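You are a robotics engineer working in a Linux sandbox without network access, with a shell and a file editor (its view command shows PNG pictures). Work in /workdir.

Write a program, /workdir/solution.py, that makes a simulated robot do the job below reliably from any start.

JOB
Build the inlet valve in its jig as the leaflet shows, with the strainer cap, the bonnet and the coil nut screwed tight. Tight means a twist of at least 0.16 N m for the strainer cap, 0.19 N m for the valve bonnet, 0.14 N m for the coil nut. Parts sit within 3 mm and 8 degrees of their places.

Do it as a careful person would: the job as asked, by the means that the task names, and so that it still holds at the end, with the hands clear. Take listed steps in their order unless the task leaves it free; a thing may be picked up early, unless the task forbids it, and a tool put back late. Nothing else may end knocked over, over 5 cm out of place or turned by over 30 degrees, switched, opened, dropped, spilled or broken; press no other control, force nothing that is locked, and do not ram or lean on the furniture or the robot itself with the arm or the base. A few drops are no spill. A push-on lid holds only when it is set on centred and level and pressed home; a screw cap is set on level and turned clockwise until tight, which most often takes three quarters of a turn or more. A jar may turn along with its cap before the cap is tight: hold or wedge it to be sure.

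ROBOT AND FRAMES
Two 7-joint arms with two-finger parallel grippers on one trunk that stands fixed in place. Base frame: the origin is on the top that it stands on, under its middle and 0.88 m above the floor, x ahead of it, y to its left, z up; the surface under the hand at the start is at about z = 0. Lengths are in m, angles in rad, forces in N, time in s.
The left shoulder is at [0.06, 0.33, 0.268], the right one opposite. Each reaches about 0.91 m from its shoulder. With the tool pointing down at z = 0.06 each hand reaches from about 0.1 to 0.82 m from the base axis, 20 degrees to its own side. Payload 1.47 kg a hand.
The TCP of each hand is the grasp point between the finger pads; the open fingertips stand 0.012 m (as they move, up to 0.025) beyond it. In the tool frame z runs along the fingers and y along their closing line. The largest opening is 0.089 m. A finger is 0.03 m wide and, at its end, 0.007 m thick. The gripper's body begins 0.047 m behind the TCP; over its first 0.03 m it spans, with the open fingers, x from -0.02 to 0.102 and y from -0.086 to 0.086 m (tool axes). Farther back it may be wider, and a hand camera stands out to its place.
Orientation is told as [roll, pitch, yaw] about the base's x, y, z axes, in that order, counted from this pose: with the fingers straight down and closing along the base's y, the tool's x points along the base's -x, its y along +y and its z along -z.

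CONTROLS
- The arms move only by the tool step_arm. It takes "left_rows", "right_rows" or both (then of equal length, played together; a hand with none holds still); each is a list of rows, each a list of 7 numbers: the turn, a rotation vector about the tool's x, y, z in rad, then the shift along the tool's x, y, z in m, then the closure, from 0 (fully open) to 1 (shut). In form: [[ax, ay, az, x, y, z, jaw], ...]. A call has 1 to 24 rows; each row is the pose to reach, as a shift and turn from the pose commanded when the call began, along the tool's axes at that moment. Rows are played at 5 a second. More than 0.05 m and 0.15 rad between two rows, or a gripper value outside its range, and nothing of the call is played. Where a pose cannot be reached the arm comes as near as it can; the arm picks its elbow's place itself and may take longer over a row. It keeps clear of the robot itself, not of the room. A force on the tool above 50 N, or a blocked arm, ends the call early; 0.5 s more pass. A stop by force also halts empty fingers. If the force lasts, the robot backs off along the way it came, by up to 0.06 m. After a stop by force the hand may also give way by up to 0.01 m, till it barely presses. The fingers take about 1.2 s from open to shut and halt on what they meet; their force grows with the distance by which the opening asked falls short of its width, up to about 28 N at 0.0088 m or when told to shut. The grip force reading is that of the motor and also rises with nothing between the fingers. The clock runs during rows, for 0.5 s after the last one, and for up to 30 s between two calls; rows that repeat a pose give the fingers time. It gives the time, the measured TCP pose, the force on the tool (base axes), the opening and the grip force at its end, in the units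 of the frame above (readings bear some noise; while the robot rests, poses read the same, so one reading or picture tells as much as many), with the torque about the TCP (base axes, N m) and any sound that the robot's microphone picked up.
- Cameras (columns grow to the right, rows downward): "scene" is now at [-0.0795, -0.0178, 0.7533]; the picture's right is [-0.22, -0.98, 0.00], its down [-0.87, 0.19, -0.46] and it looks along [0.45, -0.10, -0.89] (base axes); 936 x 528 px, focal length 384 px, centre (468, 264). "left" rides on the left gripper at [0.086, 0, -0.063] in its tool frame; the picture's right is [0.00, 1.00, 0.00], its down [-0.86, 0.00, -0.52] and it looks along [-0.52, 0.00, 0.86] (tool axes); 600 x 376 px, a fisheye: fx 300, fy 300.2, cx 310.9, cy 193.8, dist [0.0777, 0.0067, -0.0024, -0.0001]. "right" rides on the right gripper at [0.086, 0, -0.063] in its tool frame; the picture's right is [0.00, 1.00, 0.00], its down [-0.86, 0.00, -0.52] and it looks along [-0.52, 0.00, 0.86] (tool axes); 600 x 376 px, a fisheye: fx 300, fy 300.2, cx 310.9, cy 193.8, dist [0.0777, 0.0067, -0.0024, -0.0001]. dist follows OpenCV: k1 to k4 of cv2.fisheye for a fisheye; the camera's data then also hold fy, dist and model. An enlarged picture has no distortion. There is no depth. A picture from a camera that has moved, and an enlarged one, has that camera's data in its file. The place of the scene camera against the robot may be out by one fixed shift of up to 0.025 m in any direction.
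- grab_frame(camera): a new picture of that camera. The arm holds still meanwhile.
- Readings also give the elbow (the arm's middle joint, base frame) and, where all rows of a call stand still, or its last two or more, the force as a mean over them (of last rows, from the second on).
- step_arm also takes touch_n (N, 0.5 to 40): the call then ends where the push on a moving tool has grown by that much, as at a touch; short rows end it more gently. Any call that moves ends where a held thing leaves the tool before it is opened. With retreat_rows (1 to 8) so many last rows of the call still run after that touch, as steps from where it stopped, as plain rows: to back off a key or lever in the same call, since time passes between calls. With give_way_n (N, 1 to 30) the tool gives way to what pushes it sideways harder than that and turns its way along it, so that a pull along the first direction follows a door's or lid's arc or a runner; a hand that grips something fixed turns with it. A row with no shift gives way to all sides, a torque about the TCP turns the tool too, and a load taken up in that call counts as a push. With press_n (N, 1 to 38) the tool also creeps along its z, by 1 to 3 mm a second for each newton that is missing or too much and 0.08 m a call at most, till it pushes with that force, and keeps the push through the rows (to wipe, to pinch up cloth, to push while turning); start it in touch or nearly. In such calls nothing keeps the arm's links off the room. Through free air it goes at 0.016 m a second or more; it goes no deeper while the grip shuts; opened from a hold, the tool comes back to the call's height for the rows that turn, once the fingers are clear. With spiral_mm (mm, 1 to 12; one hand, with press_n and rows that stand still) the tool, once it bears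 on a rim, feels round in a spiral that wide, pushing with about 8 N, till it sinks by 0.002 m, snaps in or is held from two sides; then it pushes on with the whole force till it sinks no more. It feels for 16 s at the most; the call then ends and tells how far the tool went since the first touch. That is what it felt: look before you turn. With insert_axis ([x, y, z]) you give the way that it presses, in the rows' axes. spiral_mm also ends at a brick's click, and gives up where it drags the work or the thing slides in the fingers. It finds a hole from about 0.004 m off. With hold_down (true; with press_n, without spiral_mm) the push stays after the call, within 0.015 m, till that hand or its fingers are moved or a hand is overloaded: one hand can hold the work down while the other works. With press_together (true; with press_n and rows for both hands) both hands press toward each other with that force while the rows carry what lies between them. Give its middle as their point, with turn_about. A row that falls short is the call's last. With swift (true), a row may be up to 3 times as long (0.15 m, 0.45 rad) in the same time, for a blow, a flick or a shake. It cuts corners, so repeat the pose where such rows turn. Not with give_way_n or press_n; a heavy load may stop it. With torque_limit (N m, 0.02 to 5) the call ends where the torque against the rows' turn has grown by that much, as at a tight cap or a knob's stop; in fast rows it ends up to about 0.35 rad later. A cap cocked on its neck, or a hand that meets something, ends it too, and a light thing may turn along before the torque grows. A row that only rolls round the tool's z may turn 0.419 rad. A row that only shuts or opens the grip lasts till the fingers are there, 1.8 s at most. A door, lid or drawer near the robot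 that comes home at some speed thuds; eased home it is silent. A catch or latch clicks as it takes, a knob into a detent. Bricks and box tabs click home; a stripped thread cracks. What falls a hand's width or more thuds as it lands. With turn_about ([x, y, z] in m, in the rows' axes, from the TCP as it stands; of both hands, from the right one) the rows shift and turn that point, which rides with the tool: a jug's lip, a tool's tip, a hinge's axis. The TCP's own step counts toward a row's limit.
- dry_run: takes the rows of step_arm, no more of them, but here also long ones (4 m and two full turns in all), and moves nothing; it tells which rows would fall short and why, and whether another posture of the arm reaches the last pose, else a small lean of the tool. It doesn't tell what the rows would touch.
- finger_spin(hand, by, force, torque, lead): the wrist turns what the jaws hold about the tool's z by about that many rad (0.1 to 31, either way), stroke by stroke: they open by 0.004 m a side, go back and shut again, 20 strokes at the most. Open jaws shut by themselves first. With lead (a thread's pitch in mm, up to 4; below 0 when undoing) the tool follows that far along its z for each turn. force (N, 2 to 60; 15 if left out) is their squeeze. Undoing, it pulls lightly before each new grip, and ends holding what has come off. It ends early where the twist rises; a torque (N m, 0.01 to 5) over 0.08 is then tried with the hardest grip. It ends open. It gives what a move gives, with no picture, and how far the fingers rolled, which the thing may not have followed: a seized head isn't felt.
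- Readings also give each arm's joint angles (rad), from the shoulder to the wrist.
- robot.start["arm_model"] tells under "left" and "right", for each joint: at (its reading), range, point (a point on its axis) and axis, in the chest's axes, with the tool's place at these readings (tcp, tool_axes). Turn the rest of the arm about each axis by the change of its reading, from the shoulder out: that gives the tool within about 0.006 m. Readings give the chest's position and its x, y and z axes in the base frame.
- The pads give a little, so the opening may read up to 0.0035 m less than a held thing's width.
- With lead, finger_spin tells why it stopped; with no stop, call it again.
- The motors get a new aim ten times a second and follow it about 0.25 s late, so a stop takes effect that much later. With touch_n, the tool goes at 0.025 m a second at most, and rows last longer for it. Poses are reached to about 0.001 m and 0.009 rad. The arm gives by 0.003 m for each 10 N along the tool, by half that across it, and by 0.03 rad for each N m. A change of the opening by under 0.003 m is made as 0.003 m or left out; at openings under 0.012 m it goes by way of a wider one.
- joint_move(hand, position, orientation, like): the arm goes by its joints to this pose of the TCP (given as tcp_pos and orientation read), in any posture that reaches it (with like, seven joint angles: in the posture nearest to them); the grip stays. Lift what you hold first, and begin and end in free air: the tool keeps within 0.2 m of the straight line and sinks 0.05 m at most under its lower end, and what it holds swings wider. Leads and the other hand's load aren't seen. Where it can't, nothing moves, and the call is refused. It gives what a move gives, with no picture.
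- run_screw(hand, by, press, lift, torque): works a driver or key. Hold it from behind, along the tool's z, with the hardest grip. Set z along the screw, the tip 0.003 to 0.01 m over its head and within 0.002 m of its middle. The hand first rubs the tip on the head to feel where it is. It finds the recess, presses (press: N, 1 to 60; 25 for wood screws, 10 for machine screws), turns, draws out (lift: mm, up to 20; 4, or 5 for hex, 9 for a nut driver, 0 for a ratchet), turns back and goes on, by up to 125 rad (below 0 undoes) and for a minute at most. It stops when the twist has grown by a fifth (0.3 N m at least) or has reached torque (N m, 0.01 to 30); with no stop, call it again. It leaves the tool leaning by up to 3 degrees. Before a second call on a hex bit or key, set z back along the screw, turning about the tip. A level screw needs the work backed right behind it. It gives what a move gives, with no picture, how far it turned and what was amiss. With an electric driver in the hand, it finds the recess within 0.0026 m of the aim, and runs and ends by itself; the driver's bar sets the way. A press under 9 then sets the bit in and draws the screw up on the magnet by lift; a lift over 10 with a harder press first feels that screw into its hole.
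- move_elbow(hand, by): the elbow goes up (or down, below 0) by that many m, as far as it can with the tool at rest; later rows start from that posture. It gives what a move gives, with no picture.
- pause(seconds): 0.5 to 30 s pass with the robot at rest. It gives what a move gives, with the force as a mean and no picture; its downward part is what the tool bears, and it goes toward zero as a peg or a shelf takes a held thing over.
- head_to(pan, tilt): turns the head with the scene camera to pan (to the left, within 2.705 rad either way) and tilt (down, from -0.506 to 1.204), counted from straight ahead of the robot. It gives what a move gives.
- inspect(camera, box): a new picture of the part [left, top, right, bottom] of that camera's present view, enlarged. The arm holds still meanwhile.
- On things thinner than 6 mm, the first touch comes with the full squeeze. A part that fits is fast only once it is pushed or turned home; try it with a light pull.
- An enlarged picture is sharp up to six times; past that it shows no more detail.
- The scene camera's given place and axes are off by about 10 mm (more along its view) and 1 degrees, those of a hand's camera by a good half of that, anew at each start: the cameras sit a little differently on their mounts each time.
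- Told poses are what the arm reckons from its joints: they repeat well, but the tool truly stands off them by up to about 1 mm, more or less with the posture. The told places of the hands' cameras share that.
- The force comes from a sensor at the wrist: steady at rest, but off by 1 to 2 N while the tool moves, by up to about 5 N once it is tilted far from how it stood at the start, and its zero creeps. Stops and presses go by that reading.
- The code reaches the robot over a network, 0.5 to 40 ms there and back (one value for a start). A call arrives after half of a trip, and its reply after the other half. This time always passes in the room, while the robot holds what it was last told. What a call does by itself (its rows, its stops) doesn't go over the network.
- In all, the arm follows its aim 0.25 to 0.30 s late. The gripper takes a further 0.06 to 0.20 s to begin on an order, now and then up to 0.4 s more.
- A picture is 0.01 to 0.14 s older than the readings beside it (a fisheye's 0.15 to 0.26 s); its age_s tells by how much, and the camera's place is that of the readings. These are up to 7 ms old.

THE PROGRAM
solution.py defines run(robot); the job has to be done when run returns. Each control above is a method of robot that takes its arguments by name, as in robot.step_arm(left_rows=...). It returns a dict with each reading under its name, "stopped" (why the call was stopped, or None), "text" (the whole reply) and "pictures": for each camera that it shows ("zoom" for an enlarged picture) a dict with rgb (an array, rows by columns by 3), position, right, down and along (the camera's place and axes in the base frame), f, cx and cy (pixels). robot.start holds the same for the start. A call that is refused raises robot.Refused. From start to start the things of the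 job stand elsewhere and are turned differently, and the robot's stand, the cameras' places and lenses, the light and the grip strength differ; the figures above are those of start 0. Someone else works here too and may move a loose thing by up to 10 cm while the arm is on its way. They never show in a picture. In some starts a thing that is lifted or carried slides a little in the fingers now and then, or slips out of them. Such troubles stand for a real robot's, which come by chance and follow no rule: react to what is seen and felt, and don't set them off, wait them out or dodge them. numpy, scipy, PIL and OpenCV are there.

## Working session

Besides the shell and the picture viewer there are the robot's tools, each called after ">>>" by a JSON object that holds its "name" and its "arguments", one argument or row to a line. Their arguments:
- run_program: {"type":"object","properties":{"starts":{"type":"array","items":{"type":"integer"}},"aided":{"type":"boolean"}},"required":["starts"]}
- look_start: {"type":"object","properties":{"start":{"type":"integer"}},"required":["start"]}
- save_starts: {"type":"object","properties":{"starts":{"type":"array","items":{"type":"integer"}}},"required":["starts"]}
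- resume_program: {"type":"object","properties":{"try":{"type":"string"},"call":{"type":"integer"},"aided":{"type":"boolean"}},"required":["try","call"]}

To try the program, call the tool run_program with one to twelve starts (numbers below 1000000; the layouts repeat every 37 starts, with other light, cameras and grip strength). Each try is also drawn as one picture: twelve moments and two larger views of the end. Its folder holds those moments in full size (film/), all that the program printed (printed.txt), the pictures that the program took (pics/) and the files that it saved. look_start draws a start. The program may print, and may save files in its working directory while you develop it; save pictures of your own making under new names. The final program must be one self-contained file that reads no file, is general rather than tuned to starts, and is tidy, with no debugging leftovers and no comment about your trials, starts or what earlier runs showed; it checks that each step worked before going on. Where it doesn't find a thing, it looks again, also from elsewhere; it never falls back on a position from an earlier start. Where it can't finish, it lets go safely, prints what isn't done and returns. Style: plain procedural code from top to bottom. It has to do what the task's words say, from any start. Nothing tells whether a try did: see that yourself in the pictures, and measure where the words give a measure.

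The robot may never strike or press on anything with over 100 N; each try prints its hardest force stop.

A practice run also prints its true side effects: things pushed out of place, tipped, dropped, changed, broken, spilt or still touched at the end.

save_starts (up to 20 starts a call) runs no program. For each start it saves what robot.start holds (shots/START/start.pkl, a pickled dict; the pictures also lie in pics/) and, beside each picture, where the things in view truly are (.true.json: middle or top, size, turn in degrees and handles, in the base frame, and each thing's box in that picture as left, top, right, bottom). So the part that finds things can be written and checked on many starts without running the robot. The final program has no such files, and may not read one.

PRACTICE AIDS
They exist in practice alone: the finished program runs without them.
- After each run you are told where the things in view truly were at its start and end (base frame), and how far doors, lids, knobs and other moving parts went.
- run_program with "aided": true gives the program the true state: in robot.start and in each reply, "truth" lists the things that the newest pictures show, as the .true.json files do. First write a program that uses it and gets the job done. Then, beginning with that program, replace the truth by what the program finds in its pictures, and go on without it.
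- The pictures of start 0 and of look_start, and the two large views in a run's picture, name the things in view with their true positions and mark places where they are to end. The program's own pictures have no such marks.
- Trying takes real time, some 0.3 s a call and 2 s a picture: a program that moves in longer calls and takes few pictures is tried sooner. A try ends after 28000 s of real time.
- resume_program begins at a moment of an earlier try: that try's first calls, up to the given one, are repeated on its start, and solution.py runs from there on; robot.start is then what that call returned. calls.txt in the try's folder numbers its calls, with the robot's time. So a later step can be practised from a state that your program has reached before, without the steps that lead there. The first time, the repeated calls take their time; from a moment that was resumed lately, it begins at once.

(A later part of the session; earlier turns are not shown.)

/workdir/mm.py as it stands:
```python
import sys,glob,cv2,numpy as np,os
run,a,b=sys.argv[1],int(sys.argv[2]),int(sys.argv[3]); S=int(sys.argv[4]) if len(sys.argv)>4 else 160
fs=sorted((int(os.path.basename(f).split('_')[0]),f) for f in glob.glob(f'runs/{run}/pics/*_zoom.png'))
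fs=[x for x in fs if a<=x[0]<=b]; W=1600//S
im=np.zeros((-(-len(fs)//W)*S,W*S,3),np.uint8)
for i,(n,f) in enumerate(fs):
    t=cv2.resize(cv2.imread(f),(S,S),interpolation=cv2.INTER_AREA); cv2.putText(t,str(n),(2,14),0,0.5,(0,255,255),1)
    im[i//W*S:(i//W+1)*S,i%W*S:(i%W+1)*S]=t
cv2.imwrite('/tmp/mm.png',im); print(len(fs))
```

View /tmp/mm.png

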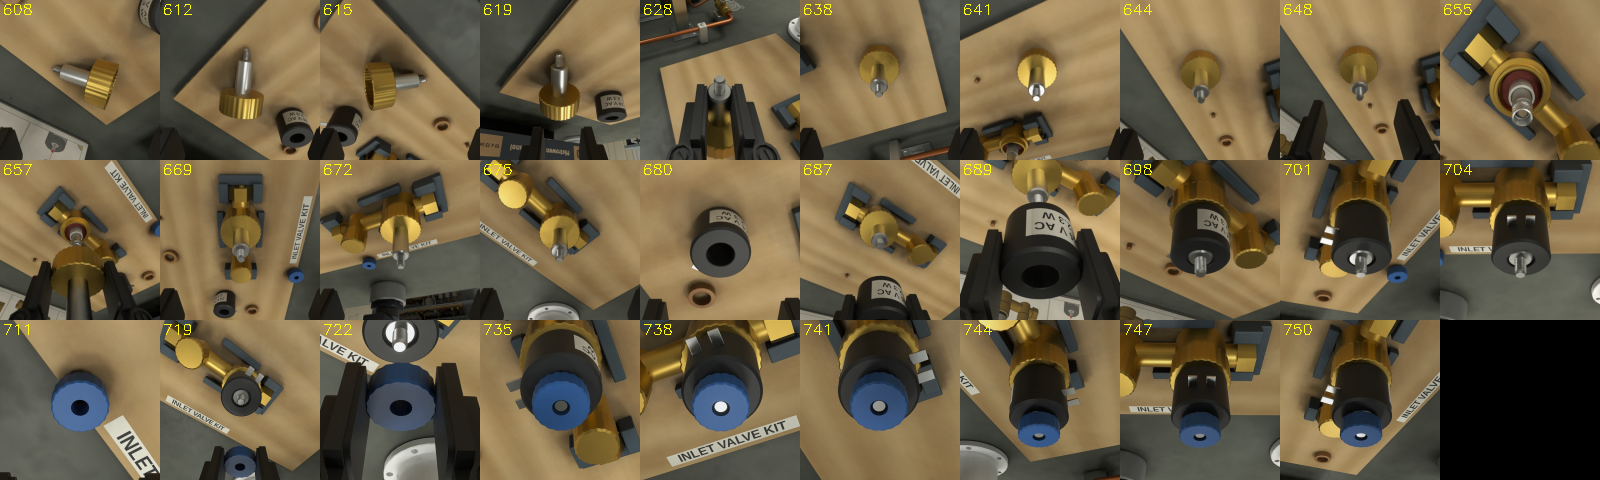

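>>> {"name": "run_program", "arguments": {
  "starts": [2031,2032,2033,2034,2035,2036,2037,2038]
}}

```text
start 2031: the program ran to its end; ended at 1049 s after 432 calls; force stops 0; side effects: none; picture: runs/051_start2031/film.png
truly, at the start (base frame, m): mesh strainer middle [0.322, -0.046, 0.03], turned -166.0 degrees; valve diaphragm middle [0.327, -0.3, 0.022], turned -1.0 degrees; valve plunger middle [0.328, -0.175, 0.033], turned -47.0 degrees; plunger spring middle [0.172, 0.119, 0.02], turned -126.0 degrees; solenoid coil middle [0.378, -0.237, 0.03], turned 85.0 degrees; strainer cap middle [0.186, -0.191, 0.024], turned 39.0 degrees; valve bonnet middle [0.398, -0.17, 0.029], turned -148.0 degrees; coil nut middle [0.331, 0.012, 0.019], turned 31.0 degrees; power switch middle [0.314, -0.445, 0.246], turned to 0.0 degrees (shut 0.0, open 70.0); humidity dial middle [0.315, -0.485, 0.348], turned to 0.0 degrees (shut 0.0, open 270.0); blower switch middle [0.314, -0.525, 0.246], turned to 0.0 degrees (shut 0.0, open 70.0); valve leaflet middle [0.615, -0.147, 0.133], turned -92.0 degrees; valve kit board middle [0.3, -0.12, 0.015], turned -90.0 degrees; inlet valve body middle [0.265, -0.119, 0.03], turned -90.0 degrees; water valve lever middle [0.206, -0.475, 0.065], turned to 0.0 degrees (shut 0.0, open 90.0); water panel carton middle [0.323, 0.338, 0.082], turned -90.0 degrees
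truly, at the end (base frame, m): mesh strainer middle [0.264, -0.079, 0.04], turned -165.0 degrees; valve diaphragm middle [0.265, -0.148, 0.046], turned 2.0 degrees; valve plunger middle [0.265, -0.148, 0.061], turned -46.0 degrees; plunger spring middle [0.265, -0.148, 0.082], turned -126.0 degrees; solenoid coil middle [0.269, -0.148, 0.08], turned -89.0 degrees; strainer cap middle [0.265, -0.079, 0.052], turned 62.0 degrees; valve bonnet middle [0.265, -0.147, 0.076], turned -125.0 degrees; coil nut middle [0.265, -0.147, 0.106], turned 32.0 degrees; water panel carton middle [0.323, 0.338, 0.082], turned -90.0 degrees; humidity dial middle [0.315, -0.485, 0.348], turned to 0.0 degrees (shut 0.0, open 270.0); new pad frame middle [0.392, 0.421, 0.029], turned -92.0 degrees; power switch middle [0.314, -0.445, 0.246], turned to 0.0 degrees (shut 0.0, open 70.0); blower switch middle [0.314, -0.525, 0.246], turned to 0.0 degrees (shut 0.0, open 70.0)
truly, parts that move: power switch turns from 0 (shut) to 70 (open) degrees: 0 at the start, 0 to 0 on the way, 0 at the end; humidity dial turns from 0 (shut) to 270 (open) degrees: 0 at the start, 0 to 0 on the way, 0 at the end; blower switch turns from 0 (shut) to 70 (open) degrees: 0 at the start, 0 to 0 on the way, 0 at the end; water valve lever turns from 0 (shut) to 90 (open) degrees: 0 at the start, 0 to 0 on the way, 0 at the end
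The valve is built.

start 2032: the program ran to its end; ended at 1264 s after 536 calls; force stops 0; side effects: none; picture: runs/051_start2032/film.png
truly, at the start (base frame, m): mesh strainer middle [0.222, 0.019, 0.03], turned -177.0 degrees; valve diaphragm middle [0.419, -0.308, 0.022], turned -13.0 degrees; valve plunger middle [0.222, 0.084, 0.033], turned 129.0 degrees; plunger spring middle [0.333, -0.06, 0.02], turned -151.0 degrees; solenoid coil middle [0.337, -0.378, 0.024], turned -120.0 degrees; strainer cap middle [0.395, 0.066, 0.024], turned -144.0 degrees; valve bonnet middle [0.188, -0.373, 0.024], turned -98.0 degrees; coil nut middle [0.278, -0.286, 0.019], turned 25.0 degrees; power switch middle [0.314, -0.445, 0.246], turned to 0.0 degrees (shut 0.0, open 70.0); humidity dial middle [0.315, -0.485, 0.348], turned to 0.0 degrees (shut 0.0, open 270.0); blower switch middle [0.314, -0.525, 0.246], turned to 0.0 degrees (shut 0.0, open 70.0); water valve lever middle [0.206, -0.475, 0.065], turned to 0.0 degrees (shut 0.0, open 90.0); inlet valve body middle [0.265, -0.119, 0.03], turned -90.0 degrees; valve leaflet middle [0.623, -0.073, 0.133], turned -96.0 degrees; valve kit board middle [0.3, -0.12, 0.015], turned -90.0 degrees; humidifier door middle [0.268, -0.789, 0.297], turned to 0.1 degrees (shut 0.0, open 112.0)
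truly, at the end (base frame, m): mesh strainer middle [0.265, -0.081, 0.04], turned -177.0 degrees; valve diaphragm middle [0.265, -0.149, 0.046], turned -175.0 degrees; valve plunger middle [0.265, -0.148, 0.061], turned 151.0 degrees; plunger spring middle [0.265, -0.149, 0.082], turned -152.0 degrees; solenoid coil middle [0.269, -0.148, 0.08], turned -88.0 degrees; strainer cap middle [0.265, -0.08, 0.052], turned -144.0 degrees; valve bonnet middle [0.265, -0.148, 0.076], turned 106.0 degrees; coil nut middle [0.265, -0.148, 0.106], turned 24.0 degrees; water panel carton middle [0.323, 0.338, 0.082], turned -90.0 degrees; humidity dial middle [0.315, -0.485, 0.348], turned to 0.0 degrees (shut 0.0, open 270.0); new pad frame middle [0.392, 0.421, 0.029], turned -92.0 degrees; power switch middle [0.314, -0.445, 0.246], turned to 0.0 degrees (shut 0.0, open 70.0); blower switch middle [0.314, -0.525, 0.246], turned to 0.0 degrees (shut 0.0, open 70.0)
truly, parts that move: power switch turns from 0 (shut) to 70 (open) degrees: 0 at the start, 0 to 0 on the way, 0 at the end; humidity dial turns from 0 (shut) to 270 (open) degrees: 0 at the start, 0 to 0 on the way, 0 at the end; blower switch turns from 0 (shut) to 70 (open) degrees: 0 at the start, 0 to 0 on the way, 0 at the end; water valve lever turns from 0 (shut) to 90 (open) degrees: 0 at the start, 0 to 0 on the way, 0 at the end; humidifier door turns from 0 (shut) to 112 (open) degrees: 0.1 at the start, 0.1 to 0.1 on the way, 0.1 at the end
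The valve is built.

start 2033: the program ran to its end; ended at 1510 s after 674 calls; force stops 0; side effects: none; picture: runs/051_start2033/film.png
truly, at the start (base frame, m): mesh strainer middle [0.337, -0.069, 0.03], turned -9.0 degrees; valve diaphragm middle [0.423, -0.33, 0.022], turned -9.0 degrees; valve plunger middle [0.195, -0.303, 0.033], turned 9.0 degrees; plunger spring middle [0.312, -0.387, 0.006], turned -179.0 degrees; solenoid coil middle [0.298, -0.294, 0.03], turned 149.0 degrees; strainer cap middle [0.42, -0.048, 0.024], turned -176.0 degrees; valve bonnet middle [0.434, -0.166, 0.023], turned 166.0 degrees; coil nut middle [0.215, -0.342, 0.019], turned -153.0 degrees; humidifier door middle [0.268, -0.788, 0.297], turned to 0.1 degrees (shut 0.0, open 112.0); old pad frame middle [0.338, -0.79, 0.269], turned -90.0 degrees; valve leaflet middle [0.61, -0.092, 0.133], turned -88.0 degrees; blower switch middle [0.314, -0.525, 0.246], turned to 0.0 degrees (shut 0.0, open 70.0); old distribution tray middle [0.338, -0.79, 0.444], turned -90.0 degrees; humidity dial middle [0.315, -0.485, 0.348], turned to 0.0 degrees (shut 0.0, open 270.0); power switch middle [0.314, -0.445, 0.246], turned to 0.0 degrees (shut 0.0, open 70.0); water valve lever middle [0.206, -0.475, 0.065], turned to 0.0 degrees (shut 0.0, open 90.0)
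truly, at the end (base frame, m): mesh strainer middle [0.265, -0.08, 0.04], turned -9.0 degrees; valve diaphragm middle [0.265, -0.148, 0.046], turned -122.0 degrees; plunger spring middle [0.266, -0.149, 0.082], turned -53.0 degrees; solenoid coil middle [0.269, -0.148, 0.08], turned -91.0 degrees; strainer cap middle [0.265, -0.08, 0.052], turned -154.0 degrees; valve bonnet middle [0.265, -0.148, 0.076], turned 98.0 degrees; coil nut middle [0.265, -0.148, 0.106], turned 44.0 degrees; water panel carton middle [0.323, 0.338, 0.082], turned -90.0 degrees; humidity dial middle [0.315, -0.485, 0.348], turned to 0.0 degrees (shut 0.0, open 270.0); new pad frame middle [0.392, 0.421, 0.029], turned -92.0 degrees; power switch middle [0.314, -0.445, 0.246], turned to 0.0 degrees (shut 0.0, open 70.0); blower switch middle [0.314, -0.525, 0.246], turned to 0.0 degrees (shut 0.0, open 70.0)
truly, parts that move: humidifier door turns from 0 (shut) to 112 (open) degrees: 0.1 at the start, 0.1 to 0.1 on the way, 0.1 at the end; blower switch turns from 0 (shut) to 70 (open) degrees: 0 at the start, 0 to 0 on the way, 0 at the end; humidity dial turns from 0 (shut) to 270 (open) degrees: 0 at the start, 0 to 0 on the way, 0 at the end; power switch turns from 0 (shut) to 70 (open) degrees: 0 at the start, 0 to 0 on the way, 0 at the end; water valve lever turns from 0 (shut) to 90 (open) degrees: 0 at the start, 0 to 0 on the way, 0 at the end
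Trouble: stopped (left hand): the held thing left the tool; the commanded pose is now the measured one.
The valve is built.

start 2034: the program ran to its end; ended at 1168 s after 490 calls; force stops 0; side effects: none; picture: runs/051_start2034/film.png
truly, at the start (base frame, m): mesh strainer middle [0.368, -0.121, 0.03], turned 62.0 degrees; valve diaphragm middle [0.406, -0.273, 0.022], turned 109.0 degrees; valve plunger middle [0.181, -0.131, 0.033], turned 136.0 degrees; plunger spring middle [0.257, -0.241, 0.02], turned -28.0 degrees; solenoid coil middle [0.165, -0.226, 0.03], turned -112.0 degrees; strainer cap middle [0.255, 0.022, 0.024], turned -78.0 degrees; valve bonnet middle [0.239, -0.359, 0.023], turned 66.0 degrees; coil nut middle [0.434, -0.034, 0.019], turned 173.0 degrees; power switch middle [0.314, -0.445, 0.246], turned to 0.0 degrees (shut 0.0, open 70.0); blower switch middle [0.314, -0.525, 0.246], turned to 0.0 degrees (shut 0.0, open 70.0); water valve lever middle [0.206, -0.475, 0.065], turned to 0.0 degrees (shut 0.0, open 90.0); valve leaflet middle [0.595, -0.105, 0.133], turned -83.0 degrees; valve kit board middle [0.3, -0.12, 0.015], turned -90.0 degrees; inlet valve body middle [0.265, -0.119, 0.03], turned -90.0 degrees; humidifier door middle [0.268, -0.788, 0.297], turned to 0.1 degrees (shut 0.0, open 112.0); scaly water panel middle [0.338, -0.79, 0.274], turned -90.0 degrees
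truly, at the end (base frame, m): mesh strainer middle [0.265, -0.08, 0.04], turned 84.0 degrees; valve diaphragm middle [0.265, -0.148, 0.046], turned 129.0 degrees; valve plunger middle [0.265, -0.148, 0.061], turned 157.0 degrees; plunger spring middle [0.265, -0.148, 0.082], turned -30.0 degrees; solenoid coil middle [0.269, -0.148, 0.08], turned -91.0 degrees; strainer cap middle [0.265, -0.08, 0.052], turned -101.0 degrees; valve bonnet middle [0.265, -0.148, 0.076], turned 78.0 degrees; coil nut middle [0.265, -0.148, 0.106], turned 148.0 degrees; water panel carton middle [0.323, 0.338, 0.082], turned -90.0 degrees; humidity dial middle [0.315, -0.485, 0.348], turned to 0.0 degrees (shut 0.0, open 270.0); new pad frame middle [0.392, 0.421, 0.029], turned -92.0 degrees; power switch middle [0.314, -0.445, 0.246], turned to 0.0 degrees (shut 0.0, open 70.0); blower switch middle [0.314, -0.525, 0.246], turned to 0.0 degrees (shut 0.0, open 70.0)
truly, parts that move: power switch turns from 0 (shut) to 70 (open) degrees: 0 at the start, 0 to 0 on the way, 0 at the end; blower switch turns from 0 (shut) to 70 (open) degrees: 0 at the start, 0 to 0 on the way, 0 at the end; water valve lever turns from 0 (shut) to 90 (open) degrees: 0 at the start, 0 to 0 on the way, 0 at the end; humidifier door turns from 0 (shut) to 112 (open) degrees: 0.1 at the start, 0.1 to 0.1 on the way, 0.1 at the end; humidity dial turns from 0 (shut) to 270 (open) degrees: 0 at the start, 0 to 0 on the way, 0 at the end
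Trouble: the solenoid coil didn't come up with the hand.
Trouble: the solenoid coil has slipped out of the fingers.
The valve is built.

start 2035: the program ran to its end; ended at 1231 s after 554 calls; force stops 0; side effects: none; picture: runs/051_start2035/film.png
truly, at the start (base frame, m): mesh strainer middle [0.171, 0.058, 0.03], turned -110.0 degrees; valve diaphragm middle [0.197, -0.247, 0.022], turned 102.0 degrees; valve plunger middle [0.464, -0.255, 0.006], turned -86.0 degrees; plunger spring middle [0.174, -0.007, 0.02], turned 120.0 degrees; solenoid coil middle [0.294, -0.266, 0.03], turned -44.0 degrees; strainer cap middle [0.183, -0.143, 0.024], turned 159.0 degrees; valve bonnet middle [0.394, -0.005, 0.029], turned 140.0 degrees; coil nut middle [0.353, -0.359, 0.019], turned -169.0 degrees; power switch middle [0.314, -0.445, 0.246], turned to 0.0 degrees (shut 0.0, open 70.0); humidity dial middle [0.315, -0.485, 0.348], turned to 0.0 degrees (shut 0.0, open 270.0); blower switch middle [0.314, -0.525, 0.246], turned to 0.0 degrees (shut 0.0, open 70.0); valve leaflet middle [0.624, -0.166, 0.133], turned -78.0 degrees; water valve lever middle [0.206, -0.475, 0.065], turned to 0.0 degrees (shut 0.0, open 90.0); inlet valve body middle [0.265, -0.119, 0.03], turned -90.0 degrees; valve kit board middle [0.3, -0.12, 0.015], turned -90.0 degrees; water panel carton middle [0.323, 0.338, 0.082], turned -90.0 degrees
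truly, at the end (base frame, m): mesh strainer middle [0.265, -0.08, 0.04], turned -110.0 degrees; valve diaphragm middle [0.265, -0.147, 0.046], turned -56.0 degrees; valve plunger middle [0.265, -0.147, 0.061], turned 123.0 degrees; plunger spring middle [0.266, -0.147, 0.082], turned 119.0 degrees; solenoid coil middle [0.269, -0.147, 0.08], turned -90.0 degrees; strainer cap middle [0.265, -0.08, 0.052], turned 159.0 degrees; valve bonnet middle [0.265, -0.148, 0.076], turned 122.0 degrees; coil nut middle [0.265, -0.148, 0.106], turned -79.0 degrees; water panel carton middle [0.323, 0.338, 0.082], turned -90.0 degrees; humidity dial middle [0.315, -0.485, 0.348], turned to 0.0 degrees (shut 0.0, open 270.0); new pad frame middle [0.392, 0.421, 0.029], turned -92.0 degrees; power switch middle [0.314, -0.445, 0.246], turned to 0.0 degrees (shut 0.0, open 70.0); blower switch middle [0.314, -0.525, 0.246], turned to 0.0 degrees (shut 0.0, open 70.0)
truly, parts that move: power switch turns from 0 (shut) to 70 (open) degrees: 0 at the start, 0 to 0 on the way, 0 at the end; humidity dial turns from 0 (shut) to 270 (open) degrees: 0 at the start, 0 to 0 on the way, 0 at the end; blower switch turns from 0 (shut) to 70 (open) degrees: 0 at the start, 0 to 0 on the way, 0 at the end; water valve lever turns from 0 (shut) to 90 (open) degrees: 0 at the start, 0 to 0 on the way, 0 at the end
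The valve is built.

start 2036: the program ran to its end; ended at 1167 s after 499 calls; force stops 0; side effects: none; picture: runs/051_start2036/film.png
truly, at the start (base frame, m): mesh strainer middle [0.351, 0.009, 0.03], turned 7.0 degrees; valve diaphragm middle [0.291, -0.276, 0.022], turned 14.0 degrees; valve plunger middle [0.311, 0.007, 0.033], turned 136.0 degrees; plunger spring middle [0.367, -0.043, 0.02], turned 66.0 degrees; solenoid coil middle [0.36, -0.345, 0.03], turned 47.0 degrees; strainer cap middle [0.241, 0.02, 0.024], turned -152.0 degrees; valve bonnet middle [0.445, -0.275, 0.023], turned -35.0 degrees; coil nut middle [0.281, -0.336, 0.019], turned -30.0 degrees; blower switch middle [0.314, -0.525, 0.246], turned to 0.0 degrees (shut 0.0, open 70.0); humidity dial middle [0.315, -0.485, 0.348], turned to 0.0 degrees (shut 0.0, open 270.0); power switch middle [0.314, -0.445, 0.246], turned to 0.0 degrees (shut 0.0, open 70.0); humidifier door middle [0.268, -0.789, 0.297], turned to 0.1 degrees (shut 0.0, open 112.0); water valve lever middle [0.206, -0.475, 0.065], turned to 0.0 degrees (shut 0.0, open 90.0); old pad frame middle [0.338, -0.79, 0.269], turned -90.0 degrees; valve leaflet middle [0.617, -0.076, 0.133], turned -94.0 degrees; inlet valve body middle [0.265, -0.119, 0.03], turned -90.0 degrees
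truly, at the end (base frame, m): mesh strainer middle [0.266, -0.08, 0.04], turned 6.0 degrees; valve diaphragm middle [0.265, -0.148, 0.046], turned -33.0 degrees; valve plunger middle [0.265, -0.148, 0.061], turned 113.0 degrees; plunger spring middle [0.265, -0.148, 0.082], turned 43.0 degrees; solenoid coil middle [0.268, -0.148, 0.08], turned -92.0 degrees; strainer cap middle [0.265, -0.08, 0.052], turned -176.0 degrees; valve bonnet middle [0.265, -0.148, 0.076], turned 55.0 degrees; coil nut middle [0.265, -0.148, 0.106], turned -31.0 degrees; water panel carton middle [0.323, 0.338, 0.082], turned -90.0 degrees; humidity dial middle [0.315, -0.485, 0.348], turned to 0.0 degrees (shut 0.0, open 270.0); new pad frame middle [0.392, 0.421, 0.029], turned -92.0 degrees; power switch middle [0.314, -0.445, 0.246], turned to 0.0 degrees (shut 0.0, open 70.0); blower switch middle [0.314, -0.525, 0.246], turned to 0.0 degrees (shut 0.0, open 70.0)
truly, parts that move: blower switch turns from 0 (shut) to 70 (open) degrees: 0 at the start, 0 to 0 on the way, 0 at the end; humidity dial turns from 0 (shut) to 270 (open) degrees: 0 at the start, 0 to 0 on the way, 0 at the end; power switch turns from 0 (shut) to 70 (open) degrees: 0 at the start, 0 to 0 on the way, 0 at the end; humidifier door turns from 0 (shut) to 112 (open) degrees: 0.1 at the start, 0.1 to 0.1 on the way, 0.1 at the end; water valve lever turns from 0 (shut) to 90 (open) degrees: 0 at the start, 0 to 0 on the way, 0 at the end
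Trouble: the fingers didn't shut on the solenoid coil.
The valve is built.

start 2037: the program ran to its end; ended at 1182 s after 495 calls; force stops 0; side effects: none; picture: runs/051_start2037/film.png
truly, at the start (base frame, m): mesh strainer middle [0.352, 0.091, 0.03], turned 136.0 degrees; valve diaphragm middle [0.354, -0.151, 0.022], turned -43.0 degrees; valve plunger middle [0.204, -0.039, 0.033], turned 57.0 degrees; plunger spring middle [0.285, -0.266, 0.02], turned 63.0 degrees; solenoid coil middle [0.384, -0.359, 0.03], turned -142.0 degrees; strainer cap middle [0.266, 0.117, 0.024], turned 102.0 degrees; valve bonnet middle [0.205, -0.344, 0.029], turned -161.0 degrees; coil nut middle [0.282, -0.009, 0.019], turned -149.0 degrees; power switch middle [0.314, -0.445, 0.246], turned to 0.0 degrees (shut 0.0, open 70.0); humidity dial middle [0.315, -0.485, 0.348], turned to 0.0 degrees (shut 0.0, open 270.0); blower switch middle [0.314, -0.525, 0.246], turned to 0.0 degrees (shut 0.0, open 70.0); water valve lever middle [0.206, -0.475, 0.065], turned to 0.0 degrees (shut 0.0, open 90.0); valve leaflet middle [0.622, -0.021, 0.133], turned -87.0 degrees; valve kit board middle [0.3, -0.12, 0.015], turned -90.0 degrees; inlet valve body middle [0.265, -0.119, 0.03], turned -90.0 degrees; humidifier door middle [0.268, -0.788, 0.297], turned to 0.1 degrees (shut 0.0, open 112.0)
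truly, at the end (base frame, m): mesh strainer middle [0.264, -0.079, 0.04], turned 136.0 degrees; valve diaphragm middle [0.265, -0.148, 0.046], turned -44.0 degrees; valve plunger middle [0.265, -0.147, 0.061], turned 80.0 degrees; plunger spring middle [0.265, -0.148, 0.082], turned 63.0 degrees; solenoid coil middle [0.269, -0.148, 0.08], turned -90.0 degrees; strainer cap middle [0.265, -0.08, 0.052], turned 80.0 degrees; valve bonnet middle [0.265, -0.148, 0.076], turned 55.0 degrees; coil nut middle [0.265, -0.148, 0.106], turned -171.0 degrees; water panel carton middle [0.323, 0.338, 0.082], turned -90.0 degrees; humidity dial middle [0.315, -0.485, 0.348], turned to 0.0 degrees (shut 0.0, open 270.0); new pad frame middle [0.392, 0.421, 0.029], turned -92.0 degrees; power switch middle [0.314, -0.445, 0.246], turned to 0.0 degrees (shut 0.0, open 70.0); blower switch middle [0.314, -0.525, 0.246], turned to 0.0 degrees (shut 0.0, open 70.0)
truly, parts that move: power switch turns from 0 (shut) to 70 (open) degrees: 0 at the start, 0 to 0 on the way, 0 at the end; humidity dial turns from 0 (shut) to 270 (open) degrees: 0 at the start, 0 to 0 on the way, 0 at the end; blower switch turns from 0 (shut) to 70 (open) degrees: 0 at the start, 0 to 0 on the way, 0 at the end; water valve lever turns from 0 (shut) to 90 (open) degrees: 0 at the start, 0 to 0 on the way, 0 at the end; humidifier door turns from 0 (shut) to 112 (open) degrees: 0.1 at the start, 0.1 to 0.1 on the way, 0.1 at the end
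The valve is built.

start 2038: the program ran to its end; ended at 1247 s after 526 calls; force stops 0; side effects: none; picture: runs/051_start2038/film.png
truly, at the start (base frame, m): mesh strainer middle [0.386, 0.001, 0.03], turned 30.0 degrees; valve diaphragm middle [0.196, -0.194, 0.022], turned -115.0 degrees; valve plunger middle [0.241, 0.015, 0.033], turned 0.0 degrees; plunger spring middle [0.283, 0.038, 0.02], turned -53.0 degrees; solenoid coil middle [0.292, -0.287, 0.03], turned 178.0 degrees; strainer cap middle [0.334, 0.118, 0.024], turned -106.0 degrees; valve bonnet middle [0.401, -0.188, 0.029], turned -20.0 degrees; coil nut middle [0.149, -0.113, 0.01], turned 77.0 degrees; humidity dial middle [0.315, -0.485, 0.348], turned to 0.0 degrees (shut 0.0, open 270.0); power switch middle [0.314, -0.445, 0.246], turned to 0.0 degrees (shut 0.0, open 70.0); blower switch middle [0.314, -0.525, 0.246], turned to 0.0 degrees (shut 0.0, open 70.0); valve leaflet middle [0.59, -0.097, 0.133], turned -84.0 degrees; water valve lever middle [0.206, -0.475, 0.065], turned to 0.0 degrees (shut 0.0, open 90.0); valve kit board middle [0.3, -0.12, 0.015], turned -90.0 degrees; inlet valve body middle [0.265, -0.119, 0.03], turned -90.0 degrees
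truly, at the end (base frame, m): mesh strainer middle [0.265, -0.08, 0.04], turned 29.0 degrees; valve diaphragm middle [0.265, -0.148, 0.046], turned -112.0 degrees; valve plunger middle [0.265, -0.148, 0.061], turned -24.0 degrees; plunger spring middle [0.265, -0.148, 0.082], turned -76.0 degrees; solenoid coil middle [0.269, -0.148, 0.08], turned -92.0 degrees; strainer cap middle [0.265, -0.08, 0.052], turned -111.0 degrees; valve bonnet middle [0.265, -0.148, 0.076], turned -149.0 degrees; coil nut middle [0.265, -0.148, 0.106], turned 134.0 degrees; water panel carton middle [0.323, 0.338, 0.082], turned -90.0 degrees; humidity dial middle [0.315, -0.485, 0.348], turned to 0.0 degrees (shut 0.0, open 270.0); new pad frame middle [0.392, 0.421, 0.029], turned -92.0 degrees; power switch middle [0.314, -0.445, 0.246], turned to 0.0 degrees (shut 0.0, open 70.0); blower switch middle [0.314, -0.525, 0.246], turned to 0.0 degrees (shut 0.0, open 70.0)
truly, parts that move: humidity dial turns from 0 (shut) to 270 (open) degrees: 0 at the start, 0 to 0 on the way, 0 at the end; power switch turns from 0 (shut) to 70 (open) degrees: 0 at the start, 0 to 0 on the way, 0 at the end; blower switch turns from 0 (shut) to 70 (open) degrees: 0 at the start, 0 to 0 on the way, 0 at the end; water valve lever turns from 0 (shut) to 90 (open) degrees: 0 at the start, 0 to 0 on the way, 0 at the end
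Trouble: the strainer cap didn't come up with the hand.
The valve is built.
```

```bash
cd /workdir && python3 mm.py 051_start2033 250 2000 160
```

```text
95
```

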